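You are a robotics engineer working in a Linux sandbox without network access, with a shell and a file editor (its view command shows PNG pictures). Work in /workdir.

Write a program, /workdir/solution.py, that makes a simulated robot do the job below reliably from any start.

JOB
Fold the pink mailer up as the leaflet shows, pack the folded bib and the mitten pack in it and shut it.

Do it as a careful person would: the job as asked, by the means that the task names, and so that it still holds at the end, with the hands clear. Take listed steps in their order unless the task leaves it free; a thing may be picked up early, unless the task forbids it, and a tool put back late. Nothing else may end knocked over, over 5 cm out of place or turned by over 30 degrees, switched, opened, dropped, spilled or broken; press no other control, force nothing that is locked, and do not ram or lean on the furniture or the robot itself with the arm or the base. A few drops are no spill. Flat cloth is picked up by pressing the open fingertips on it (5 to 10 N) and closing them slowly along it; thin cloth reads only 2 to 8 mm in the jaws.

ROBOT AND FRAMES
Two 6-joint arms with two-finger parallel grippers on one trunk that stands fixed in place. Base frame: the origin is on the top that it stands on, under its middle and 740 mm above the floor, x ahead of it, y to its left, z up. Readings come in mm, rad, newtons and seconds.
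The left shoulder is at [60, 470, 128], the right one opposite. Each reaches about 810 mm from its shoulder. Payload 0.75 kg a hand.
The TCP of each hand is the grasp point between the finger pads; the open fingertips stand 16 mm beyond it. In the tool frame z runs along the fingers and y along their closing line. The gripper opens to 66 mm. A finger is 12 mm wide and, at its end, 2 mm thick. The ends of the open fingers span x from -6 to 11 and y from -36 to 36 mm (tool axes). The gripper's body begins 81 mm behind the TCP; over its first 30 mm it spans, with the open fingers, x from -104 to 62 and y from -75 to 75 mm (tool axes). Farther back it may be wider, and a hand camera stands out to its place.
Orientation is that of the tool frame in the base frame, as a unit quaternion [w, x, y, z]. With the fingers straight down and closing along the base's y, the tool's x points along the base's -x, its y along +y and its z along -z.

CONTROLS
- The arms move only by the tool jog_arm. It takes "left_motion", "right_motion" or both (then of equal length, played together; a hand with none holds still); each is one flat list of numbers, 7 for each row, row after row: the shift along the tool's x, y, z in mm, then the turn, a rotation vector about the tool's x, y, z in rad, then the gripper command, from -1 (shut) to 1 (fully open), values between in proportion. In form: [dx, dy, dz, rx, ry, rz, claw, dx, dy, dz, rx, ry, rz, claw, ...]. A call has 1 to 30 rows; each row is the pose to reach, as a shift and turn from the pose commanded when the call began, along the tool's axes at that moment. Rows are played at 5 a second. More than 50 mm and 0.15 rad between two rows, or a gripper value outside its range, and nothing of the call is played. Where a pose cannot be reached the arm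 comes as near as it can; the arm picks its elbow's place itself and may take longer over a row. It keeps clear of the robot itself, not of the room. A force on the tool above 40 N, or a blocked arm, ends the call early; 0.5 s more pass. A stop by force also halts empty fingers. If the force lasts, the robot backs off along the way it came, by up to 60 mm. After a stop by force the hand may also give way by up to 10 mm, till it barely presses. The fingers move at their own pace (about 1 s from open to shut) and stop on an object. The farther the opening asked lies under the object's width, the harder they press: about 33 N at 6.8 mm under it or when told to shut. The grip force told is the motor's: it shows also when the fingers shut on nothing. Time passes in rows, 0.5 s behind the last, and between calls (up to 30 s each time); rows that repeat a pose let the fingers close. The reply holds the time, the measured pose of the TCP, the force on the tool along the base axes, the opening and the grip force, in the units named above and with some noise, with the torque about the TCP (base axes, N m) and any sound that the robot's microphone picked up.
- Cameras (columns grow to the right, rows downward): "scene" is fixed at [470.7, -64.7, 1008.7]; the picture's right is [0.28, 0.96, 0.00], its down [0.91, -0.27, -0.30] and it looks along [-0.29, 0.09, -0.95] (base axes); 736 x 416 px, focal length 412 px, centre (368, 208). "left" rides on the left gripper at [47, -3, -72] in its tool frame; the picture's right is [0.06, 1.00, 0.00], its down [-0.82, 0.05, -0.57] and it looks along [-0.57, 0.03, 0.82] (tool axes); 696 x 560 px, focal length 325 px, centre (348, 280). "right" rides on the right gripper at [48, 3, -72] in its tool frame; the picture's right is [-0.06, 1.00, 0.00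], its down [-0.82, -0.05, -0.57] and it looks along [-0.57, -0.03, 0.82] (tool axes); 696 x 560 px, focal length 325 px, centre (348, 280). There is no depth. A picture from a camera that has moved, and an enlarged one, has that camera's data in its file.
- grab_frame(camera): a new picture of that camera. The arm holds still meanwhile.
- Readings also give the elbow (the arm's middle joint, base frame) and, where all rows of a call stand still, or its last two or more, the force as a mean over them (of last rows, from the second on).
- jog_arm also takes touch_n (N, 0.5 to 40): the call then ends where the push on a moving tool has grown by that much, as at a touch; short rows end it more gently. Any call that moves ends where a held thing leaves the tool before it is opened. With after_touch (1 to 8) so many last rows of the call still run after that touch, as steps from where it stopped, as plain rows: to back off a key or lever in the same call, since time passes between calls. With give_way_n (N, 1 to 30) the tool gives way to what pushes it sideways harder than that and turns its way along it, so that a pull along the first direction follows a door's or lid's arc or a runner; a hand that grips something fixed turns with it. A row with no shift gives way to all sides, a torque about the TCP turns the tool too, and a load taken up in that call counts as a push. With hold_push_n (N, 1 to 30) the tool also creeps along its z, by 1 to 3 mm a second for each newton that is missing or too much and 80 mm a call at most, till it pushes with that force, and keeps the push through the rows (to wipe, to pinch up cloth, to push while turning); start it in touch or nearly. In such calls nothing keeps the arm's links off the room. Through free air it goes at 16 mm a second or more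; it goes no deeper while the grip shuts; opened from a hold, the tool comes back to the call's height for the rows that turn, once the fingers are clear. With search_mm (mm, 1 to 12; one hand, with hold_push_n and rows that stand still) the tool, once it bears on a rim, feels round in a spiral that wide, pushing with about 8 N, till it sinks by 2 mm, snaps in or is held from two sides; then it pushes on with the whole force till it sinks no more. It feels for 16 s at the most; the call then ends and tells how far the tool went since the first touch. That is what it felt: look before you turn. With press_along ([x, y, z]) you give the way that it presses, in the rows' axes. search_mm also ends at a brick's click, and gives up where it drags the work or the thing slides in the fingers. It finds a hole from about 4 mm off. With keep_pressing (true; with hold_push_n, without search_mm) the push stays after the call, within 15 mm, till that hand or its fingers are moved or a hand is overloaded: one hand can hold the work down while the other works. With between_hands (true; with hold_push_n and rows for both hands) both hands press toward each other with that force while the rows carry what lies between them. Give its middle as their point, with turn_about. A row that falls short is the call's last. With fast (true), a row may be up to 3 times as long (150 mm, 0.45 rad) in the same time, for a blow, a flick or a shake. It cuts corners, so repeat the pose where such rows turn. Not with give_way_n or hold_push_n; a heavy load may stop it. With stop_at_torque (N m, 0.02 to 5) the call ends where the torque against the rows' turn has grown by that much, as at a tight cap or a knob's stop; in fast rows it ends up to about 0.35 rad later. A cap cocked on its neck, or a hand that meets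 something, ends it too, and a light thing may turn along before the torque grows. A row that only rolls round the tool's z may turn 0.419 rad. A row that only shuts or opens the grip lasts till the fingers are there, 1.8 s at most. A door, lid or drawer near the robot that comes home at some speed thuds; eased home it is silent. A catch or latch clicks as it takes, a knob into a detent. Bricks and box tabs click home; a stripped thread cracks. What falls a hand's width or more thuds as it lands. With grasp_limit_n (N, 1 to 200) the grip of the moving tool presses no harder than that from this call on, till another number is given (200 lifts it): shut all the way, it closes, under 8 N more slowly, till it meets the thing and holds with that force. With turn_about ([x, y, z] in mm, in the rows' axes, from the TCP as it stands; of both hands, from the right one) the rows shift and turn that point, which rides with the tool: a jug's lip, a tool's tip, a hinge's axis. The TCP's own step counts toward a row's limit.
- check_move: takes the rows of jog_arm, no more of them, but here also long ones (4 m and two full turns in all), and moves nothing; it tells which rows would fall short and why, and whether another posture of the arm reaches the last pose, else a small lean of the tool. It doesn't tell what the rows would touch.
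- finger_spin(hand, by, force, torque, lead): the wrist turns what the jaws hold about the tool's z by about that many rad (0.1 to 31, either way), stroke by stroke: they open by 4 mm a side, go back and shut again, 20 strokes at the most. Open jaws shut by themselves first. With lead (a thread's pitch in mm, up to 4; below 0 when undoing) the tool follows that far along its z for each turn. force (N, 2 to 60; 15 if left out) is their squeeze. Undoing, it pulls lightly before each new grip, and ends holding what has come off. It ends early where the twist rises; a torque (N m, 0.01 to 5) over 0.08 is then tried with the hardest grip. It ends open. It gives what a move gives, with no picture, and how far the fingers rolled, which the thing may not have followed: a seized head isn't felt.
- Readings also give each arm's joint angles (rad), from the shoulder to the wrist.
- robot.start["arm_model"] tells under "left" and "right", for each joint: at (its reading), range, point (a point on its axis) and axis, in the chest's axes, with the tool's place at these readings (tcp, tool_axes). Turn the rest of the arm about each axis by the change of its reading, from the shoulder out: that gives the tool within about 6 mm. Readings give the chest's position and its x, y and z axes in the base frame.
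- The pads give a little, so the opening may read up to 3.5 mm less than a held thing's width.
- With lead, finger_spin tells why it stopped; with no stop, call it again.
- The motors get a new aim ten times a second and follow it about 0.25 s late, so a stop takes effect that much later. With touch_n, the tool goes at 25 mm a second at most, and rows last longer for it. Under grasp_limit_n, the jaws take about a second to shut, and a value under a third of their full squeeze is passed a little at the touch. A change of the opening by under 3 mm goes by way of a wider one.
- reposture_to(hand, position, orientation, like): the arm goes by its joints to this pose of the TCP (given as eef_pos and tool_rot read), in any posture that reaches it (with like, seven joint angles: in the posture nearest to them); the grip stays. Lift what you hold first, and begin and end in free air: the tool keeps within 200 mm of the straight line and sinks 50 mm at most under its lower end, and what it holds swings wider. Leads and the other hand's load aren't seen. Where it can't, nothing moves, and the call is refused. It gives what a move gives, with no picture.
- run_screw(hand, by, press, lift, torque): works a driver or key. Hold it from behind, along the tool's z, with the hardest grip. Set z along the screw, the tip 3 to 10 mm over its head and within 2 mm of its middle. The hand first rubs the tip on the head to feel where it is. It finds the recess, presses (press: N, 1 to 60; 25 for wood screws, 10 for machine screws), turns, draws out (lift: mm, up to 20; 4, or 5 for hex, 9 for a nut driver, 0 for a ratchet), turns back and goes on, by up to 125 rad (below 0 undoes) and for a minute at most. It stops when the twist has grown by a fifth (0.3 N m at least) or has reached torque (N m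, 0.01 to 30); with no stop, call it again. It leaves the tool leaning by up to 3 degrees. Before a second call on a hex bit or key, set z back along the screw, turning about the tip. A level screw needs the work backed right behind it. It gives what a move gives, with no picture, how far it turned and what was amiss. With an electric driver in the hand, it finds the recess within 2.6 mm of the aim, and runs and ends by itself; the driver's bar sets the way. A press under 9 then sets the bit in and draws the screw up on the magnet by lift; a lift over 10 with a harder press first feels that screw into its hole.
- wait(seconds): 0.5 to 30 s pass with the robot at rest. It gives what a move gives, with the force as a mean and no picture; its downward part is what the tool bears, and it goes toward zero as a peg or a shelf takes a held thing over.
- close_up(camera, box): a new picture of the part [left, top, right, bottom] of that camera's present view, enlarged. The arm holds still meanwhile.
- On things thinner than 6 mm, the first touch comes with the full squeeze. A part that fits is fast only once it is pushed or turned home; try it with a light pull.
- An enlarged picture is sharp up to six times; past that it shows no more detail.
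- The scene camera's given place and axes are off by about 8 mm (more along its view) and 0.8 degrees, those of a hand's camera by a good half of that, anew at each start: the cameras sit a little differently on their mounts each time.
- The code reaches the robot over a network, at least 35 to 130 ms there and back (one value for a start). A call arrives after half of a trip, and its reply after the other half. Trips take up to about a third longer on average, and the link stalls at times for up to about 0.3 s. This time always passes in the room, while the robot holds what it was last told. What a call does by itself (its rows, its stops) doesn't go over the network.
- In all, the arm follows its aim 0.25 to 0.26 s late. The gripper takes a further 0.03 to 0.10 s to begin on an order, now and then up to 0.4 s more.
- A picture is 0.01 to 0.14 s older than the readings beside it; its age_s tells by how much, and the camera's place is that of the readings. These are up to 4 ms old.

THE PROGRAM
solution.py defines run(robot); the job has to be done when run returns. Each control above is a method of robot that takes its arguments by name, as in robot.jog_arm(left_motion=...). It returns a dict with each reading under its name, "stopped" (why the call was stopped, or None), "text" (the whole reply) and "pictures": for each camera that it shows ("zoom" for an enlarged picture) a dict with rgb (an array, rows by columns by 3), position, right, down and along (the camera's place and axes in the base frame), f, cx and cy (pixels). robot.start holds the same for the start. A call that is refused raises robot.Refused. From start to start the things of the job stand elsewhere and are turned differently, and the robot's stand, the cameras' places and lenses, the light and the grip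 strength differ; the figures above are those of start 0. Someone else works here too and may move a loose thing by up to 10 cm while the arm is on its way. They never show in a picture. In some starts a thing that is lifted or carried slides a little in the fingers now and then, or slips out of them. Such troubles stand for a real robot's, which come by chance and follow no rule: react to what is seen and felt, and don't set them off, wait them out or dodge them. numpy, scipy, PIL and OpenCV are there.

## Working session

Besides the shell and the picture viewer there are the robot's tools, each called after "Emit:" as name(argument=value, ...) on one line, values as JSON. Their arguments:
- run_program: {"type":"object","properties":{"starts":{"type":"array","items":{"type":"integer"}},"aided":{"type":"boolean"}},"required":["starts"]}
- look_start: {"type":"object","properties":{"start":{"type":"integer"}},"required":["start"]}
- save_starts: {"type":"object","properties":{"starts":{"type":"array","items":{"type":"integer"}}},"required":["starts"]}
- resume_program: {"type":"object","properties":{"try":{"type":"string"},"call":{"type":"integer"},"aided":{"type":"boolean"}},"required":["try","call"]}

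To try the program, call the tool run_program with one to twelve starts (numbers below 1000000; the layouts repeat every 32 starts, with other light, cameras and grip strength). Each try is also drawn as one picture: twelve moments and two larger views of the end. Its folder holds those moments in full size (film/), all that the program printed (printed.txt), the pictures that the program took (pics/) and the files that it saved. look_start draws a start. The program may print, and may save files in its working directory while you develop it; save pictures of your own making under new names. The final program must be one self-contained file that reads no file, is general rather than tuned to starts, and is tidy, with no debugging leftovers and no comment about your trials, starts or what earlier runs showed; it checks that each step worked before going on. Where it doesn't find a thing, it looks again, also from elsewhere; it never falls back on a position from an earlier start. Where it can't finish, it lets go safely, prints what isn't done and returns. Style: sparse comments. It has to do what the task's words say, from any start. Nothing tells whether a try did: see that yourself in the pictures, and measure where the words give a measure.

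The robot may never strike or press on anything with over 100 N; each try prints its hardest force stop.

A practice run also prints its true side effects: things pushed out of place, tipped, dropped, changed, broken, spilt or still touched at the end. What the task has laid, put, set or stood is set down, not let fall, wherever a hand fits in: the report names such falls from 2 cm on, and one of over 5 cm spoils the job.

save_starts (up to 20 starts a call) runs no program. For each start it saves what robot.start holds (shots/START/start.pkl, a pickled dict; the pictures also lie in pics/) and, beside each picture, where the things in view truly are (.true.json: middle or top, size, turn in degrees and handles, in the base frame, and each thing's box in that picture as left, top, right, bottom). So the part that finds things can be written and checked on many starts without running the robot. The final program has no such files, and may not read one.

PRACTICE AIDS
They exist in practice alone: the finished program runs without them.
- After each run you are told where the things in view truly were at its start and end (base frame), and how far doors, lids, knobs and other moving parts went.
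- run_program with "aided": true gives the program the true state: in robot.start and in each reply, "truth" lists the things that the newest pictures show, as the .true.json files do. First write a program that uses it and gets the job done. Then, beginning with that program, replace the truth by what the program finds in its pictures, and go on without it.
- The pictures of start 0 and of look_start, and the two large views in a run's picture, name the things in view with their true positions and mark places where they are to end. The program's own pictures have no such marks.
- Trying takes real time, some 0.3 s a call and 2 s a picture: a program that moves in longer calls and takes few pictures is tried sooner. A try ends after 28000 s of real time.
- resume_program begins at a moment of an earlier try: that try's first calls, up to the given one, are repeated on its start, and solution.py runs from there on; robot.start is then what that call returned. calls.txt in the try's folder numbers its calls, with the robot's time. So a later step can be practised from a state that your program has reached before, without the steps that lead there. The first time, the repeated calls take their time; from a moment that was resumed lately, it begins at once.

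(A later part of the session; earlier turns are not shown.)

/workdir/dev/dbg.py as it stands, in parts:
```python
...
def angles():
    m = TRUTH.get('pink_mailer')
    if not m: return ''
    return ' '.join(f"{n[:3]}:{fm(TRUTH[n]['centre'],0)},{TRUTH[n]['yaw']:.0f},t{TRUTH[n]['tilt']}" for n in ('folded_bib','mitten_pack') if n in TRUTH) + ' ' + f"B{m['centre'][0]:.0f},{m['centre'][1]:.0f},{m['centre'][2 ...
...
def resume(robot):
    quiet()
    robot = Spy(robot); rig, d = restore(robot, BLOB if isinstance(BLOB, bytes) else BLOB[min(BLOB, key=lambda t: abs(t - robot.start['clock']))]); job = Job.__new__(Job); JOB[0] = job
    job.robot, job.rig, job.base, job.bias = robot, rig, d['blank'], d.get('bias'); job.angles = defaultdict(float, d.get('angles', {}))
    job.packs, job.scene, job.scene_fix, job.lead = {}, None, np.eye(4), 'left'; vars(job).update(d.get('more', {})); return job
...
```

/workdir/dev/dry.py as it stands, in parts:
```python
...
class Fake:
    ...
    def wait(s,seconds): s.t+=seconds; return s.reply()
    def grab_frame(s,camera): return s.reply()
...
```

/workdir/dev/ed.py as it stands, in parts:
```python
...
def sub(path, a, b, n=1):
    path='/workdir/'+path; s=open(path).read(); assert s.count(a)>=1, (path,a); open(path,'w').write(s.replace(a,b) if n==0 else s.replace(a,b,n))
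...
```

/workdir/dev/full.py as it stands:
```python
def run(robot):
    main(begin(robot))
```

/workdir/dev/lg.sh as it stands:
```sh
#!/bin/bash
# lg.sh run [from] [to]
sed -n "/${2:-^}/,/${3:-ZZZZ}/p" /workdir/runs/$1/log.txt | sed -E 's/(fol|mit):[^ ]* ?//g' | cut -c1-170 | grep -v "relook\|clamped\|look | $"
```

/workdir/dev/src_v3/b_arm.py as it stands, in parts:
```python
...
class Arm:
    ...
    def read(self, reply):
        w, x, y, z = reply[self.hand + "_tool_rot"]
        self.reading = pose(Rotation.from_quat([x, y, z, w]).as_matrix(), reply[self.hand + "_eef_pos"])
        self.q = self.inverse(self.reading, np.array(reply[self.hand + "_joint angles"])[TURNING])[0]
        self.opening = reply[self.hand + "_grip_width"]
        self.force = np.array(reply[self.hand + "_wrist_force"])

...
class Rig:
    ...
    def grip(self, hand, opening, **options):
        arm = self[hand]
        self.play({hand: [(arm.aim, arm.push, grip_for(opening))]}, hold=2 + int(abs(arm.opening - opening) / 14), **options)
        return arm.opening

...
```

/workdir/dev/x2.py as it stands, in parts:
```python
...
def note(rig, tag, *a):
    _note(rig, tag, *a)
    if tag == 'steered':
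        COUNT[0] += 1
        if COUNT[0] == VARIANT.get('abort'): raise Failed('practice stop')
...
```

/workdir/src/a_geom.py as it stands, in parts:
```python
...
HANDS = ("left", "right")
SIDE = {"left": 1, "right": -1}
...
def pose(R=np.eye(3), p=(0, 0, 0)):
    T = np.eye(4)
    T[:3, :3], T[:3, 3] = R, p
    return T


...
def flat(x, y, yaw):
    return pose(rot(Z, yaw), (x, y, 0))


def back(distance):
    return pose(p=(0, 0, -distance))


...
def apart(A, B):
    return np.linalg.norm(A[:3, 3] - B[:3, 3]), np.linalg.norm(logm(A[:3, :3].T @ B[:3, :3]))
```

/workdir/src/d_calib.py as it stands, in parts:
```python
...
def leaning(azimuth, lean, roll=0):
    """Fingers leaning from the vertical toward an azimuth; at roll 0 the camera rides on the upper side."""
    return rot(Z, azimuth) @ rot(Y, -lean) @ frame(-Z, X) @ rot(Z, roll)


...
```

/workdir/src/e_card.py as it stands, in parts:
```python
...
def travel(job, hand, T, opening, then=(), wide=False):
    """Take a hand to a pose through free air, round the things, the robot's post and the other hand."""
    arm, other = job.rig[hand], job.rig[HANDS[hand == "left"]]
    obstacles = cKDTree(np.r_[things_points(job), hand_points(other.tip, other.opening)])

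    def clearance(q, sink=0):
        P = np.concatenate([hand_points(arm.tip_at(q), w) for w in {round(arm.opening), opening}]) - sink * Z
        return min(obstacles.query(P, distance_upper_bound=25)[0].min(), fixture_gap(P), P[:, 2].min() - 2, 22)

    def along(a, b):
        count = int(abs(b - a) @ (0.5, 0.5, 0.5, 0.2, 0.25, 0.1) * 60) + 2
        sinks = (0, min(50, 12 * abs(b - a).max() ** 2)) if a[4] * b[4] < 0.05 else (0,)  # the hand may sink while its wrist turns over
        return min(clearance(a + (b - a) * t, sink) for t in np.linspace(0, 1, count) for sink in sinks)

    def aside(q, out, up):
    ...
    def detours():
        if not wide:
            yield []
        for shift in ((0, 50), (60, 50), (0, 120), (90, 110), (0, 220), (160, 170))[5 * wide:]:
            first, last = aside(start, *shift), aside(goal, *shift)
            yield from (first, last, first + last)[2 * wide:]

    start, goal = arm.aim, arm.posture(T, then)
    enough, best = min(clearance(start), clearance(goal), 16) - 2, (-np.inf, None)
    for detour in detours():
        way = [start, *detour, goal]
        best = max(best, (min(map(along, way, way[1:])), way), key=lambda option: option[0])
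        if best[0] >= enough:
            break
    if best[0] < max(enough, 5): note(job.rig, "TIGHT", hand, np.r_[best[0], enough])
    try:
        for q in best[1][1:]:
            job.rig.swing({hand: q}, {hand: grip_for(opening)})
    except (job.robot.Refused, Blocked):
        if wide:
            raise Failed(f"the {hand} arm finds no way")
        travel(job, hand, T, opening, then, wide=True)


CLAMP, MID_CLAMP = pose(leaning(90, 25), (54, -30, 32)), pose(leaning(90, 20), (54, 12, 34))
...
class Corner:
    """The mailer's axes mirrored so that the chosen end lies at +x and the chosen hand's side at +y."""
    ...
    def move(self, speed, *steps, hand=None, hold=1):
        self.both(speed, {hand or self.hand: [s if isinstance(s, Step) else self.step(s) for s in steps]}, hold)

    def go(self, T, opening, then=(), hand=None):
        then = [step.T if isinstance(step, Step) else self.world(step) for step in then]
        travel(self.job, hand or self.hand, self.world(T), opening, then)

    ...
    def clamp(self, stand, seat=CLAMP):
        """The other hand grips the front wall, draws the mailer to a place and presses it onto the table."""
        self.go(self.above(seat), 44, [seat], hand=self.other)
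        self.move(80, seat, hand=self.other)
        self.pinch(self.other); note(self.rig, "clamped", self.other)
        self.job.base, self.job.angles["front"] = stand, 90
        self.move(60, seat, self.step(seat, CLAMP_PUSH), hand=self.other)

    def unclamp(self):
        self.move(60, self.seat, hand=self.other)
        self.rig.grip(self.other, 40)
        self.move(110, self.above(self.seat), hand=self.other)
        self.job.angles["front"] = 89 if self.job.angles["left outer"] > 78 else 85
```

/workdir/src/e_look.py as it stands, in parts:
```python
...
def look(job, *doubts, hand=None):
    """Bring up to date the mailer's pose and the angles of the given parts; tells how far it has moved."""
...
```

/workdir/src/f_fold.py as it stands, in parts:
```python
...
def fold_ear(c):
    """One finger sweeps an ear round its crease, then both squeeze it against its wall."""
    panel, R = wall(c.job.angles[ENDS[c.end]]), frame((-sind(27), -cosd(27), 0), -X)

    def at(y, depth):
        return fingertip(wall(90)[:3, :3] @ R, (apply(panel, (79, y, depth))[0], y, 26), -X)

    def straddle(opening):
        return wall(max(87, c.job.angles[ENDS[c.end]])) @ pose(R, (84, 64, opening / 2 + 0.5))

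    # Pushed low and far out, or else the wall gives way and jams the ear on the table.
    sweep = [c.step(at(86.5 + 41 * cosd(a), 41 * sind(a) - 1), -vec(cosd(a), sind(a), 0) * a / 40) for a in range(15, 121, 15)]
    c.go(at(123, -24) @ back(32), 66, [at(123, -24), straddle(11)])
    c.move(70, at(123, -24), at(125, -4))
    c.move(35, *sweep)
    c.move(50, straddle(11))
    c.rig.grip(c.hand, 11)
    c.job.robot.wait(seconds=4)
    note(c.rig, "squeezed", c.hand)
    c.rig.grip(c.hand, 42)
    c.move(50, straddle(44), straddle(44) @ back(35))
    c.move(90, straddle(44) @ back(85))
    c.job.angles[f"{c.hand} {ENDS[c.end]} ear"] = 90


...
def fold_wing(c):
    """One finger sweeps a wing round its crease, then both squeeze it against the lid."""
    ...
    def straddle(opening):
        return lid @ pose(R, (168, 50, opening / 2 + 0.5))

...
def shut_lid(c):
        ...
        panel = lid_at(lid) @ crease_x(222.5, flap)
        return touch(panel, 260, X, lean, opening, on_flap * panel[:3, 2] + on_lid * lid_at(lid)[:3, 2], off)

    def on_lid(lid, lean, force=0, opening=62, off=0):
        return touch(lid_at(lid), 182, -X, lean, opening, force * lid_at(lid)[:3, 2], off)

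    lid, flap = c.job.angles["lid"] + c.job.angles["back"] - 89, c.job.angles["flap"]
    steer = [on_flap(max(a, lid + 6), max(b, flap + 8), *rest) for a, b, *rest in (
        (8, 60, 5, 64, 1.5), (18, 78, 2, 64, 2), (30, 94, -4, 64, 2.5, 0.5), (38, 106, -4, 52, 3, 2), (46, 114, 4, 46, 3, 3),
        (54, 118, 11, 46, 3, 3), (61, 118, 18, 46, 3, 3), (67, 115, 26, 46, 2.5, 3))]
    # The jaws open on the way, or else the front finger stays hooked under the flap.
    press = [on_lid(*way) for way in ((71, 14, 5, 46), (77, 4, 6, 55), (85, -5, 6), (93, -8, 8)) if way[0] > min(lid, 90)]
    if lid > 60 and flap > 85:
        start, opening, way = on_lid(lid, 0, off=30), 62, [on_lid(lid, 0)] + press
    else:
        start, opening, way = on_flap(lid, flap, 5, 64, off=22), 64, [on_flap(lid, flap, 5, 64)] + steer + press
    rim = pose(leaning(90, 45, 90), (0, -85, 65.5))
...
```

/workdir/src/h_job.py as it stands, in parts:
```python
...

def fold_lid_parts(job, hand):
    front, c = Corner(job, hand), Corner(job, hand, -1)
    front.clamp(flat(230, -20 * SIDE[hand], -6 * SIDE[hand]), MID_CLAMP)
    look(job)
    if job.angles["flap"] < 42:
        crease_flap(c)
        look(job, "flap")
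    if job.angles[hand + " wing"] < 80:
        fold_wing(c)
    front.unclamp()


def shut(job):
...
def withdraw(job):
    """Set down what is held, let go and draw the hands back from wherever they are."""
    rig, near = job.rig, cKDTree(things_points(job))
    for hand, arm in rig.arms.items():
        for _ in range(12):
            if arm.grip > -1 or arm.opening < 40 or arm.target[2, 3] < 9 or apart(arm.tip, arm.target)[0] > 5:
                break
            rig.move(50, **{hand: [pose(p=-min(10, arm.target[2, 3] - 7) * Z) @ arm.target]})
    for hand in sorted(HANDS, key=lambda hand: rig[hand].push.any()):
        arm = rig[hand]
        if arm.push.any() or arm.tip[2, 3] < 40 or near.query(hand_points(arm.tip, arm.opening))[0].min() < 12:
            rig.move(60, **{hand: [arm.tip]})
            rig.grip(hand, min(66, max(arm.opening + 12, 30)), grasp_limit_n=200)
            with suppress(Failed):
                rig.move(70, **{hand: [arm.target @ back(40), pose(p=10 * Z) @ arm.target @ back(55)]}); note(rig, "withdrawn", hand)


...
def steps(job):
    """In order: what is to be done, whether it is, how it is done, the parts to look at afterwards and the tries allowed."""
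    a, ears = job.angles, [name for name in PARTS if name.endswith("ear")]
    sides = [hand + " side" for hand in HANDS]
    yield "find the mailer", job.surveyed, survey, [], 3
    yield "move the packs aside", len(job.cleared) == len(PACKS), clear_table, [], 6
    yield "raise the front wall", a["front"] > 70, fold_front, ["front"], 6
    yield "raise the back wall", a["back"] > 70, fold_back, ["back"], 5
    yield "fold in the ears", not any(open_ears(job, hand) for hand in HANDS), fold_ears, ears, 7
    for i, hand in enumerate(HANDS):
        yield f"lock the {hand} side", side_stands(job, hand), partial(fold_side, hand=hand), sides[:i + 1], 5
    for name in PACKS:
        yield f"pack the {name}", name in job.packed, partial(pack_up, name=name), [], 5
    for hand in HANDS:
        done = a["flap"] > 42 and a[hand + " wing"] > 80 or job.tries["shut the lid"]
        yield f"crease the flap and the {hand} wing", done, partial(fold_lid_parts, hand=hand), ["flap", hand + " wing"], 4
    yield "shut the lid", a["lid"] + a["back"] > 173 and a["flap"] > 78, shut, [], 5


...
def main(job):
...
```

```bash
cd /workdir; python3 - <<'P'
import sys; sys.path.insert(0,'dev')
from ed import *
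F='src/f_fold.py'; L='src/e_look.py'; H='src/h_job.py'; C='src/e_card.py'
sub(C,'''    arm, other = job.rig[hand], job.rig[HANDS[hand == "left"]]
    obstacles''','''    arm, other = job.rig[hand], job.rig[HANDS[hand == "left"]]
    if opening < arm.opening - 8:
        job.rig.grip(hand, opening)
    obstacles''')
sub(C,'''        return min(clearance(a + (b - a) * t, sink) for t in np.linspace(0, 1, count) for sink in sinks)
''','''        return [min(clearance(a + (b - a) * t, sink) for sink in sinks) for t in np.linspace(0, 1, count)]
''')
sub(C,'''    enough, best = min(clearance(start), clearance(goal), 16) - 2, (-np.inf, None)
    for detour in detours():
        way = [start, *detour, goal]
        best = max(best, (min(map(along, way, way[1:])), way), key=lambda option: option[0])
        if best[0] >= enough:
            break
    if best[0] < max(enough, 5): note(job.rig, "TIGHT", hand, np.r_[best[0], enough])
    try:
        for q in best[1][1:]:
''','''    enough, least = np.clip(min(clearance(start), clearance(goal)) - 2, 7, 14), np.inf
    for detour in detours():
        way = [start, *detour, goal]
        gaps = np.concatenate(list(map(along, way, way[1:])))
        crowding = (np.maximum(enough - gaps, 0) ** 3).sum()
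        if crowding < 0.8 * least:
            least, best = crowding, way; TIGHT = np.r_[gaps.min(), enough, len(way)]
        if least == 0:
            break
    if TIGHT[0] < 6: note(job.rig, "TIGHT", hand, TIGHT)
    try:
        for q in best[1:]:
''')
sub(H,'''    for hand in sorted(HANDS, key=lambda hand: rig[hand].push.any()):
        arm = rig[hand]
''','''    for arm in sorted(rig.arms.values(), key=lambda arm: (apart(arm.tip, arm.target)[0] < 9, np.linalg.norm(arm.push))):
        hand = arm.hand
''')
sub(H,'''        fold_wing(c)
    front.unclamp()
''','''        fold_wing(c)
        look_at_wing(job, hand)
    front.unclamp()
''')
sub(H,'''def fold_lid_parts(job, hand):
    front, c = Corner(job, hand), Corner(job, hand, -1)
    front.clamp(flat(230, -20 * SIDE[hand], -6 * SIDE[hand]), MID_CLAMP)
''','''def look_at_wing(job, hand):
    Corner(job, hand).go(pose(leaning(-148, 28, 180), (70, 165, 190)), 66)
    look(job, hand + " wing", hand=hand)


def lid_stand(hand):
    return flat(230, -20 * SIDE[hand], -6 * SIDE[hand])


def fold_lid_parts(job, hand):
    front, c = Corner(job, hand), Corner(job, hand, -1)
    front.clamp(lid_stand(hand), MID_CLAMP)
''')
sub(H,'''        done = a["flap"] > 42 and a[hand + " wing"] > 80 or job.tries["shut the lid"]
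        yield f"crease the flap and the {hand} wing", done, partial(fold_lid_parts, hand=hand), ["flap", hand + " wing"], 4
''','''        placed = hand == "left" or apart(job.base, lid_stand(hand))[0] < 35
        done = a["flap"] > 42 and a[hand + " wing"] > 80 and placed or a["lid"] > 14
        yield f"crease the flap and the {hand} wing", done, partial(fold_lid_parts, hand=hand), ["flap"], 5
''')
sub(F,"(18, 78, 2, 64, 2), (30, 94, -4, 64, 2.5, 0.5), (38, 106, -4, 52, 3, 2)","(18, 78, 2, 55, 2), (30, 94, -4, 48, 2.5, 1), (38, 106, -4, 48, 3, 2)")
sub(F,"    c.move(35, *sweep)\n    c.move(50, straddle(11))\n    c.rig.grip(c.hand, 11)\n    c.job.robot.wait(seconds=4)\n    note(c.rig, \"squeezed\", c.hand)\n    c.rig.grip(c.hand, 42)\n    c.move(50, straddle(44), straddle(44) @ back(35))\n    c.move(90, straddle(44) @ back(85))\n    c.job.angles[c.hand + \" wing\"]","    for s in sweep: c.move(35, s, hold=0); note(c.rig, 'sweep', c.hand)\n    c.move(50, straddle(11))\n    c.rig.grip(c.hand, 11)\n    c.job.robot.wait(seconds=4)\n    note(c.rig, \"squeezed\", c.hand)\n    c.rig.grip(c.hand, 42)\n    c.move(50, straddle(44), straddle(44) @ back(35))\n    c.move(90, straddle(44) @ back(85))\n    c.job.angles[c.hand + \" wing\"]")
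P
grep -n "'sweep'" src/f_fold.py; cat > dev/x3.py <<'P'
def run(robot):
    job = resume(robot); job.scene = robot.grab_frame(camera='scene')['pictures']['scene']
    job.tries['shut the lid'] = 0
    look(job); main(job)
P
dev/mk.sh dev/full.py runs/051_start10/fold_front.pkl; time V=1 K=swing,j,pole,hand/,table python3 dev/dry3.py "[0]" 2>&1 | tail -30 | cut -c1-200 | grep -v " [12]$"; dev/mk.sh dev/x3.py runs/058_start63/state311.pkl; grep -n "^31[0-2] " runs/058_start63/calls.txt
```

```text
223:    for s in sweep: c.move(35, s, hold=0); note(c.rig, 'sweep', c.hand)
== 0 ok 836 s
The mailer is packed and shut.
310:310 859.9 s jog_arm
311:311 860.0 s close_up
312:312 865.0 s jog_arm
real	2m47.697s
user	2m47.473s
sys	0m0.202s
```

Emit:
resume_program(try="058_start63", call=311, aided=true)

```text
start 63: the program ran to its end; ended at 1399 s after 232 calls; force stops 0; side effects: none; picture: runs/059_start63/film.png
truly, at the start (base frame, mm): pink mailer middle [169.0, 53.0, 2.0], turned 58.0 degrees; folded bib middle [47.0, -254.0, 9.0], turned 64.0 degrees; pink mailer inside top [166.0, 55.0, 3.0], turned 58.0 degrees; mitten pack middle [195.0, 367.0, 9.0], turned -39.0 degrees; pink mailer front wall middle [241.0, 8.0, 2.0], turned to 0.0 degrees (shut 90.0, open 0.0); pink mailer right front ear middle [298.0, 100.0, 2.0], turned to -0.0 degrees (shut 90.0, open 0.0); pink mailer left front ear middle [182.0, -84.0, 2.0], turned to -0.0 degrees (shut 90.0, open 0.0); pink mailer right outer wall middle [233.0, 154.0, 2.0], turned to -0.0 degrees (shut 90.0, open 0.0); pink mailer left outer wall middle [105.0, -48.0, 2.0], turned to -0.0 degrees (shut 90.0, open 0.0); pink mailer right inner wall middle [270.0, 213.0, 2.0], turned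 to 0.0 degrees (shut 90.0, open 0.0); pink mailer right wall top middle [252.0, 184.0, 2.0], turned to 0.0 degrees (shut 90.0, open 0.0); pink mailer left wall top middle [86.0, -78.0, 2.0], turned to 0.0 degrees (shut 90.0, open 0.0); pink mailer back wall middle [97.0, 99.0, 2.0], turned to -0.0 degrees (shut 90.0, open 0.0); pink mailer left inner wall middle [68.0, -107.0, 2.0], turned to 0.0 degrees (shut 90.0, open 0.0); pink mailer right back ear middle [156.0, 190.0, 2.0], turned to 0.0 degrees (shut 90.0, open 0.0); pink mailer left back ear middle [40.0, 6.0, 2.0], turned to 0.0 degrees (shut 90.0, open 0.0)
truly, at the end (base frame, mm): pink mailer middle [231.0, 45.0, 2.0], turned 99.0 degrees; folded bib middle [223.0, 38.0, 12.0], turned 98.0 degrees; pink mailer inside top [227.0, 45.0, 3.0], turned 99.0 degrees; mitten pack middle [224.0, 38.0, 29.0], turned -80.0 degrees; pink mailer right wall top middle [217.0, 130.0, 65.0], turned to 86.7 degrees (shut 90.0, open 0.0); pink mailer right outer wall middle [217.0, 133.0, 33.0], turned to 89.6 degrees (shut 90.0, open 0.0); pink mailer right inner wall middle [218.0, 126.0, 34.0], turned to 92.6 degrees (shut 90.0, open 0.0); pink mailer right lid wing middle [218.0, 120.0, 41.0], turned to 94.0 degrees (shut 90.0, open 0.0); pink mailer left inner wall middle [252.0, -82.0, 74.0], turned to 39.0 degrees (shut 90.0, open 0.0); pink mailer left lid wing middle [247.0, -54.0, 63.0], turned to 1.8 degrees (shut 90.0, open 0.0); pink mailer lid middle [231.0, 45.0, 64.0], turned to 89.6 degrees (shut 90.0, open 0.0); pink mailer tuck flap middle [282.0, 54.0, 36.0], turned to 90.1 degrees (shut 90.0, open 0.0); pink mailer front wall middle [285.0, 54.0, 33.0], turned to 89.2 degrees (shut 90.0, open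 0.0); pink mailer left outer wall middle [249.0, -67.0, 21.0], turned to 36.9 degrees (shut 90.0, open 0.0); pink mailer left back ear middle [216.0, -45.0, 31.0], turned to 86.4 degrees (shut 90.0, open 0.0); pink mailer left front ear middle [275.0, -36.0, 32.0], turned to 83.8 degrees (shut 90.0, open 0.0)
truly, parts that move: pink mailer front wall turns from 90 (shut) to 0 (open) degrees: 0 at the start, 0 to 145.4 on the way, 89.2 at the end; pink mailer right front ear turns from 90 (shut) to 0 (open) degrees: -0 at the start, -19.7 to 156.6 on the way, 89.5 at the end; pink mailer left front ear turns from 90 (shut) to 0 (open) degrees: -0 at the start, -27 to 161.7 on the way, 83.8 at the end; pink mailer right outer wall turns from 90 (shut) to 0 (open) degrees: -0 at the start, -0.1 to 90.4 on the way, 89.6 at the end; pink mailer left outer wall turns from 90 (shut) to 0 (open) degrees: -0 at the start, -0 to 90.5 on the way, 36.9 at the end; pink mailer right inner wall turns from 90 (shut) to 0 (open) degrees: 0 at the start, -0.1 to 109.5 on the way, 92.6 at the end; pink mailer right wall top turns from 90 (shut) to 0 (open) degrees: 0 at the start, 0 to 87.8 on the way, 86.7 at the end; pink mailer left wall top turns from 90 (shut) to 0 (open) degrees: 0 at the start, 0 to 84.9 on the way, 36.7 at the end
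```

```bash
cd /workdir; dev/lg.sh 059_start63 | grep -v "^ \|TIGHT" | cut -c1-150 | head -48
```

```text
#1 look x1 213,5,8 ag0.93  ERR 1.0,-3.3,0.1 !ro89/51 !ri94/49 | B212,7,2 8° Lback_ear=90 Lfront_ear=89 Linner=49 Llid_wing=1 Louter=51 Ltop=47 Rback_e
== crease the flap and the left wing (2) call 1 t=856
#7 look x1 230,-20,-6 ag0.94  !ro89/51 !ri94/49 | B229,-20,2 -7°
#13 pinched l -75,50,200 e 0,0,-1 P 0,0,0 F2/3 w2 | B228,-21,2 tuck_flap=2
#15 turned l -40,50,164 e 3,-1,0 P 0,0,0 F3/3 w2 | B227,-21,2 t1 back=83 lid=2 tuck_flap=102
#19 look x1 229,-20,-7 ag0.93 flap=57 !ro89/51 !ri94/49 | tuck_flap=57
#23 sweep l -90,121,112 e 2,1,-1 P 1,0,0 F5/3 | Rlid_wing=7 back=88 lid=2
#24 sweep l -70,119,114 e 4,2,-1 P 2,0,0 F6/3 | B229,-22,4 -8° t2 Rinner=96 Rlid_wing=14 back=91 front=91 lid=4
#25 sweep l -58,110,116 e 3,2,-1 P 2,-2,0 F6/4 | B229,-23,4 t3 Rlid_wing=30
#26 sweep l -54,96,116 e 0,0,0 P 1,-2,0 F8/3 | B230,-23,4 -7° Rlid_wing=45 lid=5
#27 sweep l -56,80,116 e 1,2,0 P 0,-2,0 F6/5 | B230,-24,2 t1 Rlid_wing=79 front=90 lid=-1
#28 sweep l -61,64,115 e -2,1,0 P -1,-2,0 F6/4 | Rlid_wing=117 back=90 lid=-2
#29 sweep l -67,52,115 e -3,0,-1 P -1,-2,0 F6/5 | Rlid_wing=134 back=85
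#32 squeezed l -62,50,115 e 4,1,0 P 0,0,0 F4/4 w11 | Rlid_wing=161 back=84 lid=1
#38 look x1 230,-23,-6 ag0.98 lw=94 !ri94/49 | Rlid_wing=94
#44 look x1 231,-23,-6 ag0.90 flap=54 !ro89/51 !ri94/49 | B231,-22,2
== crease the flap and the right wing (1) call 44 t=950
#50 look x1 230,21,8 ag0.88  !ro89/51 !ri94/49 | B228,21,2 8°
#54 sweep r -89,-121,112 e 2,-1,-1 P 1,0,0 F2/6 | B228,22,2 Llid_wing=7 back=88 lid=2
#55 sweep r -69,-119,114 e 0,-1,-1 P 2,0,0 F3/6 | B232,23,4 9° t3 Llid_wing=8 Louter=50 Rtop=83 back=89 front=91 lid=4
#56 sweep r -57,-110,116 e -1,-2,-1 P 2,1,0 F7/10 w65 | B234,25,6 10° t4 Llid_wing=27 Louter=52 back=83 lid=7
#57 sweep r -53,-96,116 e -2,-4,-1 P 1,2,0 F10/19 w64 | B240,34,6 6° t5 Llid_wing=30 Louter=53 back=82 lid=8
#58 sweep r -55,-80,116 e -6,-4,-4 P 0,2,0 F13/22 w64 | B245,40,6 4° t4 Linner=50 Llid_wing=33 Louter=54 lid=6
#59 sweep r -60,-64,115 e -4,-2,-3 P -1,2,0 F8/8 | B242,37,4 3° t2 Linner=54 Llid_wing=78 Louter=56
#60 sweep r -66,-52,115 e -5,-2,-4 P -1,2,0 F6/7 | B239,35,2 Llid_wing=106 Louter=60 lid=-2
#63 squeezed r -62,-50,115 e 3,-1,-1 P 0,0,0 F4/4 w12 | B232,30,2 5° Linner=49 Llid_wing=146 back=83 front=90 lid=2
#69 look x1 234,14,7 ag0.91 rw=107 ERR 1.9,-14.9,-0.4 !rw107/89 !ro89/47 !rt86/47 !ri94/49 | B232,28,2 7° Llid_wing=89 Louter=47
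#75 look x1 232,25,8 ag0.92 flap=55 !rw107/88 !ro89/47 !rt86/46 !ri94/49 | B231,24,2 8° Llid_wing=88 Ltop=46
== shut the lid (1) call 75 t=1018
#80 rim l 0,85,66 e 0,-2,0 P 0,0,-16 F14/3 | B231,22,2
#83 steered r -72,30,200 e 0,1,1 P 0,0,0 F14/3 | lid=2 tuck_flap=58
#84 steered r -40,30,188 e 0,0,-2 P 1,0,-1 F14/7 | Linner=48 Llid_wing=86 back=90 lid=7 tuck_flap=68
#85 steered r -15,30,167 e -1,0,-1 P 0,0,-2 F14/4 w55 | back=91 lid=14 tuck_flap=83
#86 steered r 4,30,138 e 1,1,0 P 0,0,-3 F13/7 w49 | Linner=50 Llid_wing=80 lid=25 tuck_flap=97
#87 steered r 7,30,120 e 0,1,3 P -1,0,-3 F14/8 w48 | Llid_wing=68 lid=33 tuck_flap=106
#88 steered r 11,30,108 e -2,3,8 P -1,0,-3 F14/14 w46 | Lback_ear=88 Llid_wing=63 lid=37 tuck_flap=114
#89 steered r 14,30,98 e -6,5,14 P -1,0,-3 F14/16 w47 | Lback_ear=86 Llid_wing=61 tuck_flap=120
#90 steered r 17,30,89 e -11,7,16 P -1,0,-3 F15/18 w48 | Llid_wing=59 lid=38 tuck_flap=126
shut the lid: the lid is caught
#93 withdrawn r 22,11,161 e 1,0,-3 P 0,0,0 F14/2 w58 | B233,21,2 9° Lback_ear=87 Linner=44 Llid_wing=69 lid=19 tuck_flap=72
#96 withdrawn l 0,122,115 e -1,0,-1 P 0,0,0 F4/2 w30 | lid=18
#100 look x1 233,20,10 ag0.91 lid=25 flap=53 !flap53/72 !rw107/69 !ro89/41 !rt86/42 !ri94/44 | Louter=41 Ltop=42
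#105 look x4 236,3,8 ag0.90 lid=20 flap=75 ERR 3.2,-18.8,-0.8 !rw107/69 !ro89/41 !rt86/42 !ri94/44 | 
== shut the lid (2) call 106 t=1088
#111 rim l 0,85,66 e 0,-1,0 P 0,0,-16 F14/2 | B233,20,2 8°
#113 steered r -14,30,166 e 2,1,-2 P 0,0,0 F13/4 | tuck_flap=79
#114 steered r -5,30,153 e -1,0,-1 P 0,0,-1 F12/2 | lid=23 tuck_flap=88
#115 steered r -1,30,151 e -1,-1,-1 P -1,0,-2 F13/9 w55 | lid=22 tuck_flap=90
```

```bash
cd /workdir; python3 - <<'P'
import glob,re
for d in sorted(glob.glob('runs/057_*')+glob.glob('runs/058_*')):
    L=open(d+'/log.txt').read().split('\n'); o=[]; pend=0; step=''
    for l in L:
        if l.startswith('=='): step=l[3:l.index('(')].strip(); o.append('|') if 'lock' in step else 0
        if 'TXT' in l and 'heard' in l: pend+=l.count('click'); other=re.sub(r'click,? ?','',l.split('heard:')[1]).strip(" ']"); o.append('?'+other+'@'+step) if other else 0
        elif pend and l.startswith('#'): o.append(f"{pend}@{l.split()[1]}{l.split()[2] if 'lock' in step else ':'+step}"); pend=0
    print(d[5:],' '.join(o))
P
```

```text
057_start11 | | 2@seatedl | 2@pressedr
057_start12 | 2@seatedl | 2@pressedr
057_start14 | 2@pressedl | 2@seatedr
057_start15 | 2@pressedl | 2@pressedr
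057_start16 | 2@pressedl | 2@pressedr
057_start17 | 2@pressedl | 2@pressedr
057_start4 | 2@seatedl | 2@pressedr
057_start5 | 2@seatedl | 2@pressedr
057_start7 | 2@seatedl | 2@pressedr
058_start33 | 2@pressedl | 2@pressedr
058_start38 | 2@pressedl | 2@pressedr
058_start40 | 2@pressedl | 2@pressedr
058_start42 | 2@pressedl | 2@pressedr
058_start45 | 2@pressedl | 2@pressedr
058_start50 | 2@pressedl | 2@pressedr
058_start52 | 2@pressedl | 2@pressedr
058_start53 | 2@pressedl | 2@pressedr
058_start55 | 2@pinchedl | 2@pressedr
058_start58 | 2@pressedl | 2@pressedr
058_start61 | 2@pressedl | 2@pressedr
058_start63 | 2@pressedl | 2@pressedr
```

```bash
cd /workdir; ls; wc -l src/*.py dev/*.py; cat dev/mk.sh; cat dev/lg.sh
```

```text
__pycache__
dev
pics
runs
shots
solution.py
src
start0
   106 src/a_geom.py
   287 src/b_arm.py
   159 src/c_vision.py
    88 src/d_calib.py
   243 src/e_card.py
   142 src/e_look.py
   273 src/f_fold.py
   200 src/g_pack.py
   235 src/h_job.py
   210 dev/b_arm_old.py
    18 dev/c1.py
    34 dev/c2.py
    28 dev/c3.py
    12 dev/c4.py
   119 dev/dbg.py
    64 dev/dry.py
    26 dev/dry2.py
    26 dev/dry3.py
    15 dev/e1.py
    33 dev/e10.py
    29 dev/e11.py
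    35 dev/e12.py
    53 dev/e13.py
    46 dev/e14.py
    23 dev/e15.py
    19 dev/e16.py
    19 dev/e17.py
    15 dev/e18.py
    17 dev/e19.py
    22 dev/e2.py
     9 dev/e20.py
     9 dev/e21.py
     9 dev/e22.py
    11 dev/e23.py
    11 dev/e24.py
    18 dev/e25.py
    21 dev/e26.py
    22 dev/e27.py
    12 dev/e28.py
    11 dev/e29.py
    30 dev/e3.py
    10 dev/e30.py
     5 dev/e31.py
    17 dev/e4.py
    20 dev/e5.py
    26 dev/e6.py
    24 dev/e7.py
    27 dev/e8.py
    24 dev/e9.py
     6 dev/ed.py
   108 dev/f_fold_old.py
   265 dev/f_fold_v2.py
     2 dev/full.py
    11 dev/g1.py
    18 dev/g2.py
    16 dev/g3.py
    24 dev/g4.py
    29 dev/g5.py
    75 dev/geo.py
    16 dev/items1.py
    15 dev/items2.py
    15 dev/k1.py
    14 dev/k2.py
    23 dev/k3.py
    20 dev/k4.py
    11 dev/k5.py
    13 dev/k6.py
   104 dev/lib.py
     9 dev/lib2.py
     7 dev/lib3.py
    14 dev/lk.py
     6 dev/load.py
    13 dev/mont.py
    17 dev/o2.py
    25 dev/o3.py
    13 dev/o4.py
    18 dev/o5.py
    26 dev/ortho.py
    19 dev/p1.py
    16 dev/r1.py
    15 dev/v1.py
    29 dev/v2.py
    12 dev/v3.py
    24 dev/v4.py
    14 dev/v5.py
    66 dev/vis.py
     4 dev/x1.py
    11 dev/x2.py
     4 dev/x3.py
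  4059 total
#!/bin/bash
# mk.sh experiment.py [state.pkl | run_dir:call:name ...]
cd /workdir
cat src/[a-y]_*.py dev/dbg.py > solution.py
e=$1; shift
python3 - "$@" >> solution.py <<'P'
import sys
a=sys.argv[1:]
if a and ':' not in a[0]: print('BLOB =',repr(open(a[0],'rb').read()))
elif a:
    B={}
    for x in a:
        d,n,f=x.split(':'); t=[float(l.split()[1]) for l in open(f'runs/{d}/calls.txt') if l.split()[0]==n][0]
        B[t]=open(f'runs/{d}/{f}.pkl','rb').read(); print('#',x,t); print(x,t,file=sys.stderr)
    print('BLOB =',repr(B))
P
cat $e >> solution.py
python3 -m py_compile solution.py
#!/bin/bash
# lg.sh run [from] [to]
sed -n "/${2:-^}/,/${3:-ZZZZ}/p" /workdir/runs/$1/log.txt | sed -E 's/(fol|mit):[^ ]* ?//g' | cut -c1-170 | grep -v "relook\|clamped\|look | $"
```

```bash
cd /workdir; cat src/a_geom.py src/b_arm.py
```

```text
import re
from collections import defaultdict
from contextlib import suppress
from functools import partial

import cv2
import numpy as np
from scipy.optimize import least_squares
from scipy.spatial import cKDTree
from scipy.spatial.transform import Rotation

X, Y, Z = np.eye(3)
HANDS = ("left", "right")
SIDE = {"left": 1, "right": -1}


class Failed(Exception):
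    pass


class Blocked(Failed):
    pass


def vec(*v):
    return np.array(v, float)


def unit(v):
    v = np.asarray(v, float)
    return v / np.linalg.norm(v)


def expm(w):
    return cv2.Rodrigues(np.asarray(w, float).reshape(3, 1))[0]


def logm(R):
    w = 0.5 * vec(R[2, 1] - R[1, 2], R[0, 2] - R[2, 0], R[1, 0] - R[0, 1])
    s, c = np.linalg.norm(w), (np.trace(R) - 1) / 2
    if c < -0.9:
        return Rotation.from_matrix(R).as_rotvec()
    return w * (np.arctan2(s, c) / s) if s > 1e-9 else w


def rot(axis, degrees):
    return expm(unit(axis) * np.radians(degrees))


def sind(a):
    return np.sin(np.radians(a))


def cosd(a):
    return np.cos(np.radians(a))


def pose(R=np.eye(3), p=(0, 0, 0)):
    T = np.eye(4)
    T[:3, :3], T[:3, 3] = R, p
    return T


def inv(T):
    return pose(T[:3, :3].T, -T[:3, :3].T @ T[:3, 3])


def apply(T, P):
    return np.asarray(P, float) @ T[:3, :3].T + T[:3, 3]


def twist(x):
    """Pose from a shift (mm) and a turn (degrees)."""
    return pose(expm(np.radians(x[3:6])), x[:3])


def flat(x, y, yaw):
    return pose(rot(Z, yaw), (x, y, 0))


def back(distance):
    return pose(p=(0, 0, -distance))


def yaw_of(T):
    return np.degrees(np.arctan2(T[1, 0], T[0, 0]))


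def frame(z, x):
    z, x = unit(z), np.asarray(x, float)
    x = unit(x - z * (x @ z))
    return np.c_[x, np.cross(z, x), z]


def orthonormal(M):
    u, _, v = np.linalg.svd(M)
    return u @ v


def blend(A, B, t):
    R = A[:3, :3] @ expm(t * logm(A[:3, :3].T @ B[:3, :3]))
    return pose(R, A[:3, 3] + t * (B[:3, 3] - A[:3, 3]))


def apart(A, B):
    return np.linalg.norm(A[:3, 3] - B[:3, 3]), np.linalg.norm(logm(A[:3, :3].T @ B[:3, :3]))


# ---------------------------------------------------------------- arms

TIP = vec(2.5, 0, 17.0)  # middle of the fingertips in the tool frame
TURNING = [0, 1, 3, 4, 5, 6]
STIFFNESS = vec(80, 265, 227, 25, 40, 10.4) * 1000  # N mm / rad
LAG = np.radians([(0, 0.34), (0.1, 0.058), (0.105, 0.064), (0.55, 0.09), (0.5, 0.09), (0, 0.28)])
NO_PUSH = np.zeros(3)


class Arm:
    """Kinematics of one arm, with its calibration and its lag behind the command."""

    def __init__(self, hand, start):
        model, chest = start["arm_model"][hand], np.array(start["chest position"])
        self.hand, self.side = hand, SIDE[hand]
        self.zero = np.array(model["at"])[TURNING]
        self.limits = np.array(model["range"])[TURNING]
        self.points = np.array(model["point"])[TURNING] + chest
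        self.axes = np.array([unit(model["axis"][i]) for i in TURNING])
        self.home = pose(orthonormal(np.array(model["tool_axes"]).T), model["tcp"] + chest)
        self.set_errors(np.zeros(17))
        self.lag = LAG.copy()
        self.lags, self.grip = [], 1.0
        self.read(start)
        self.rebase()

    def rebase(self):
        """Estimate the command that holds the arm where it has stopped."""
        self.aim, self.heading, self.anchored = self.q, np.zeros(6), False
        self.command = self.row(self.q, NO_PUSH, self.grip)

    def set_errors(self, x):
        """Foot pose (6), joint offsets (5) and camera mount (6)."""
        foot = pose(p=self.points[0])
        self.errors = x
        self.foot = foot @ twist(x[:6]) @ inv(foot)
        self.offsets = np.radians(np.r_[0, x[6:11]])
        self.mount = twist(x[11:17])

    def chain(self, q):
        R, t, points, axes = np.eye(3), np.zeros(3), [], []
        for point, axis, angle in zip(self.points, self.axes, q - self.zero):
            points.append(R @ point + t)
            axes.append(R @ axis)
            R = R @ expm(axis * angle)
            t = points[-1] - R @ point
        return pose(R, t) @ self.home, np.array(points), np.array(axes)

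    def nominal(self, q):
        return self.chain(q)[0]

    def inverse(self, T, q):
        weight = vec(1, 1, 1, 200, 200, 200)
        for _ in range(50):
            now, points, axes = self.chain(q)
            e = np.r_[T[:3, 3] - now[:3, 3], logm(T[:3, :3] @ now[:3, :3].T)] * weight
            if np.linalg.norm(e) < 0.03:
                break
            J = np.c_[np.cross(axes, now[:3, 3] - points), axes].T * weight[:, None]
            d = np.linalg.solve(J.T @ J + 30 * np.eye(6), J.T @ e)
            q = np.clip(q + d * min(1, 0.3 / abs(d).max()), *self.limits.T)
        return q, np.linalg.norm(e)

    def tip_at(self, q):
        return self.foot @ self.nominal(q + self.offsets) @ pose(p=TIP)

    def solve(self, T, q=None):
        """Joint readings that put the fingertips truly at T, and the miss."""
        seed = (self.aim if q is None else q) + self.offsets
        q, miss = self.inverse(inv(self.foot) @ T @ pose(p=-TIP), seed)
        return q - self.offsets, miss

    def posture(self, T, then=()):
        """Joint readings for T from which the further poses can be followed, with the forearm rolled least."""
        def roomy(q, miss):
            return miss < 1 and np.minimum(q - self.limits[:, 0], self.limits[:, 1] - q).min() > 0.08

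        def leads_on(q):
            for A, B in zip((T, *then), then):
                for t in (0.25, 0.5, 0.75, 1):
                    q, miss = self.solve(blend(A, B, t), q)
                    if not roomy(q, miss):
                        return False
            return True

        found = [self.solve(T, np.r_[self.zero[:3], turn, bend, roll])
                 for turn in (0, 2, -2) for bend in (1.2, -0.9) for roll in (0, 2, -2)]
        for q in sorted((q for q, miss in found if roomy(q, miss)), key=lambda q: abs(q[3]) + (q[4] * self.aim[4] < 0) / 2):
            if leads_on(q):
                return q
        raise Failed(f"the {self.hand} hand cannot reach {np.round(T[:3, 3])}")

    def correction(self, q):
        return self.foot @ self.nominal(q + self.offsets) @ inv(self.nominal(q))

    @property
    def tip(self):
        return self.tip_at(self.q)

    @property
    def target(self):
        return self.tip_at(self.aim)

    def read(self, reply):
        w, x, y, z = reply[self.hand + "_tool_rot"]
        self.reading = pose(Rotation.from_quat([x, y, z, w]).as_matrix(), reply[self.hand + "_eef_pos"])
        self.q = self.inverse(self.reading, np.array(reply[self.hand + "_joint angles"])[TURNING])[0]
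        self.opening = reply[self.hand + "_grip_width"]
        self.force = np.array(reply[self.hand + "_wrist_force"])

    def gravity(self, q):
        T, points, axes = self.chain(q)
        masses = [(1, (points[1] + points[2]) / 2, 1.4), (2, (points[2] + points[4]) / 2, 1.0),
                  (3, points[4], 0.45), (5, T[:3, 3] - 115 * T[:3, 2], 1.0)]
        torque = np.zeros(6)
        for last, centre, mass in masses:
            lever = (centre - points[:last + 1]) * mass * 9.81e-3
            torque[:last + 1] += axes[:last + 1, 1] * lever[:, 0] - axes[:last + 1, 0] * lever[:, 1]
        return torque

    def drag(self, q):
        """What each joint's lag is made of: the weight on it, and friction that grows with that weight."""
        torque = self.gravity(q)
        return np.c_[torque, -self.heading * (1 + abs(torque) * (0, 1, 1, 0, 0, 0))]

    def learn_lag(self):
        """Fit sag and friction to the lags seen after moves through free air."""
        self.lags.append((self.drag(self.q), abs(self.heading) > 0.99, self.q - self.inverse(self.command, self.q)[0]))
        drag, moved, lag = map(np.array, zip(*self.lags[-40:]))
        for j, trust in enumerate((1.5, 6, 6, 3, 2, 2)):
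            A, b = np.r_[drag[moved[:, j], j], np.eye(2) * trust], np.r_[lag[moved[:, j], j], LAG[j] * trust]
            self.lag[j] = np.linalg.lstsq(A, b, rcond=None)[0]

    def jacobian(self, q):
        T, points, axes = self.chain(q)
        return self.foot[:3, :3] @ np.cross(axes, apply(T, TIP) - points).T

    def row(self, q, push, grip):
        """Take q as the next aim and give the commanded pose that leads there and pushes so."""
        self.heading = np.clip(self.heading + (q - self.aim) / np.radians(0.05), -1, 1)
        self.aim, self.push, self.grip = q, push, grip
        lead = push @ self.jacobian(q) / STIFFNESS - (self.drag(q) * self.lag).sum(1)
        return self.nominal(np.clip(q + lead, *self.limits.T))


def grip_for(opening):
    return min(1.0, opening / 33 - 1)


class Step:
    """A fingertip pose to reach, the push to give there and the grip command."""

    def __init__(self, T, push=NO_PUSH, grip=None):
        self.T, self.push, self.grip = T, np.asarray(push, float), grip


class Rig:
    """Moves both hands along true fingertip poses."""

    def __init__(self, robot):
        self.robot = robot
        self.arms = {hand: Arm(hand, robot.start) for hand in HANDS}
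        self.reply, self.clicks = robot.start, 0

    def __getitem__(self, hand):
        return self.arms[hand]

    def take(self, reply):
        self.reply = reply
        self.clicks += reply["text"].count("click")
        for arm in self.arms.values():
            arm.read(reply)

    def picture(self, camera, box=None):
        if box is None:
            return self.robot.grab_frame(camera=camera)["pictures"][camera]
        return self.robot.close_up(camera=camera, box=[int(v) for v in box])["pictures"]["zoom"]

    def anchor(self, hand, q=None):
        """Go by the joints to a posture; this also makes the command known, from which rows count."""
        arm = self[hand]
        q = arm.aim if q is None else q
        before, T = (arm.aim, arm.heading), arm.row(q, NO_PUSH, arm.grip)
        x, y, z, w = Rotation.from_matrix(T[:3, :3]).as_quat().tolist()
        try:
            self.take(self.robot.reposture_to(hand=hand, position=T[:3, 3].tolist(), orientation=[w, x, y, z],
                                              like=np.insert(q, 2, 0).tolist()))
        except self.robot.Refused:
            arm.aim, arm.heading = before
            raise
        if self.reply["stopped"]:
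            arm.rebase()
            raise Blocked("an arm was stopped on its way")
        arm.command, arm.anchored = T, True

    def play(self, tracks, hold=1, **options):
        """Run lists of (joints, push, grip); tells whether they ran to their end."""
        count = max(map(len, tracks.values())) + hold
        for first in range(0, count, 30):
            motions, last = {}, {}
            for hand, track in tracks.items():
                arm, rows = self[hand], []
                for i in range(first, min(count, first + 30)):
                    last[hand] = arm.row(*track[min(i, len(track) - 1)])
                    step = inv(arm.command) @ last[hand]
                    rows += [*step[:3, 3], *logm(step[:3, :3]), arm.grip]
                motions[hand + "_motion"] = [float(v) for v in rows]
            self.take(self.robot.jog_arm(**motions, **options))
            for hand in tracks:
                self[hand].command = last[hand]
            if self.reply["stopped"] or "out of reach" in self.reply["text"]:
                rest = {hand: [(arm.aim, arm.push, arm.grip)] for hand, arm in self.arms.items()}
                for arm in self.arms.values():
                    arm.rebase()
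                slip = re.search(r"row (\d+).*left the tool", self.reply["stopped"] or "")
                if slip:
                    row = max(first + int(slip[1]) - 2, 0)
                    rest.update({hand: track[min(row, len(track) - 1):] for hand, track in tracks.items()})
                    if all(np.less(apart(self[hand].tip, self[hand].tip_at(rest[hand][0][0])), (25, 0.1)).all() for hand in tracks):
                        return self.play(rest, hold, **options)
                return False
        return True

    def move(self, speed=100, hold=1, options={}, **paths):
        """Straight lines through the given steps or poses, at speed mm/s."""
        tracks = {hand: [] for hand in paths}
        now = {hand: (self[hand].target, self[hand].aim, self[hand].push, self[hand].grip) for hand in paths}
        turn = min(0.1, 0.03 + speed / 1000)
        for i in range(max(map(len, paths.values()))):
            goals = {hand: path[min(i, len(path) - 1)] for hand, path in paths.items()}
            goals = {hand: goal if isinstance(goal, Step) else Step(goal) for hand, goal in goals.items()}
            count = 1
            for hand, goal in goals.items():
                shift, angle = apart(now[hand][0], goal.T)
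                rise = np.linalg.norm(goal.push - now[hand][2])
                count = max(count, int(max(shift / (speed / 5), angle / turn, rise / 1.5) + 0.99))
            for hand, goal in goals.items():
                T, q, push, grip = now[hand]
                grip = grip if goal.grip is None else goal.grip
                for t in np.arange(1, count + 1) / count:
                    q, miss = self[hand].solve(blend(T, goal.T, t), q)
                    if miss > 3:
                        raise Failed(f"the {hand} hand cannot reach {np.round(goal.T[:3, 3])}")
                    tracks[hand].append((q, push + (goal.push - push) * t, grip))
                now[hand] = goal.T, q, goal.push, grip
        return self.play(tracks, hold, **options)

    def allows(self, hand, first, *then):
        """Asks whether the arm keeps clear of the robot on the way to a pose and through the further ones."""
        arm, rows = self[hand], []
        try:
            goal = arm.posture(first, then)
        except Failed:
            return False
        for q in [arm.aim + (goal - arm.aim) * t for t in np.linspace(0.1, 1, 10)] + [arm.solve(T, goal)[0] for T in then]:
            step = inv(arm.command) @ arm.nominal(q)
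            rows += [*step[:3, 3], *logm(step[:3, :3]), 1]
        return "short" not in self.robot.check_move(**{hand + "_motion": [float(v) for v in rows]})["text"]

    def grip(self, hand, opening, **options):
        arm = self[hand]
        self.play({hand: [(arm.aim, arm.push, grip_for(opening))]}, hold=2 + int(abs(arm.opening - opening) / 14), **options)
        return arm.opening

    def swing(self, goals, grips={}):
        """Through free air, by the joints."""
        count = 1
        for hand, q in goals.items():
            arm = self[hand]
            if q[4] * arm.aim[4] < 0.05:
                self.anchor(hand, q + (arm.aim - q) * min(1, 0.02 / (abs(arm.aim - q).max() + 1e-6)))
            way = [arm.nominal(arm.aim + (q - arm.aim) * t) for t in np.linspace(0, 1, 9)]
            for A, B in zip(way, way[1:]):
                d, a = apart(A, B)
                count = max(count, int(8 * max(d / 36, a / 0.115)) + 1)
        shares = np.r_[np.arange(1, count) / count, 1 - 0.3 / count, 1]
        if not self.play({hand: [(self[hand].aim + (q - self[hand].aim) * t, NO_PUSH, grips.get(hand, self[hand].grip))
                                 for t in shares] for hand, q in goals.items()}, hold=2):
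            raise Blocked("an arm was stopped on its way")
        for hand in goals:
            if self[hand].anchored:
                self[hand].learn_lag()
            else:
                with suppress(self.robot.Refused):
                    self.anchor(hand)
```

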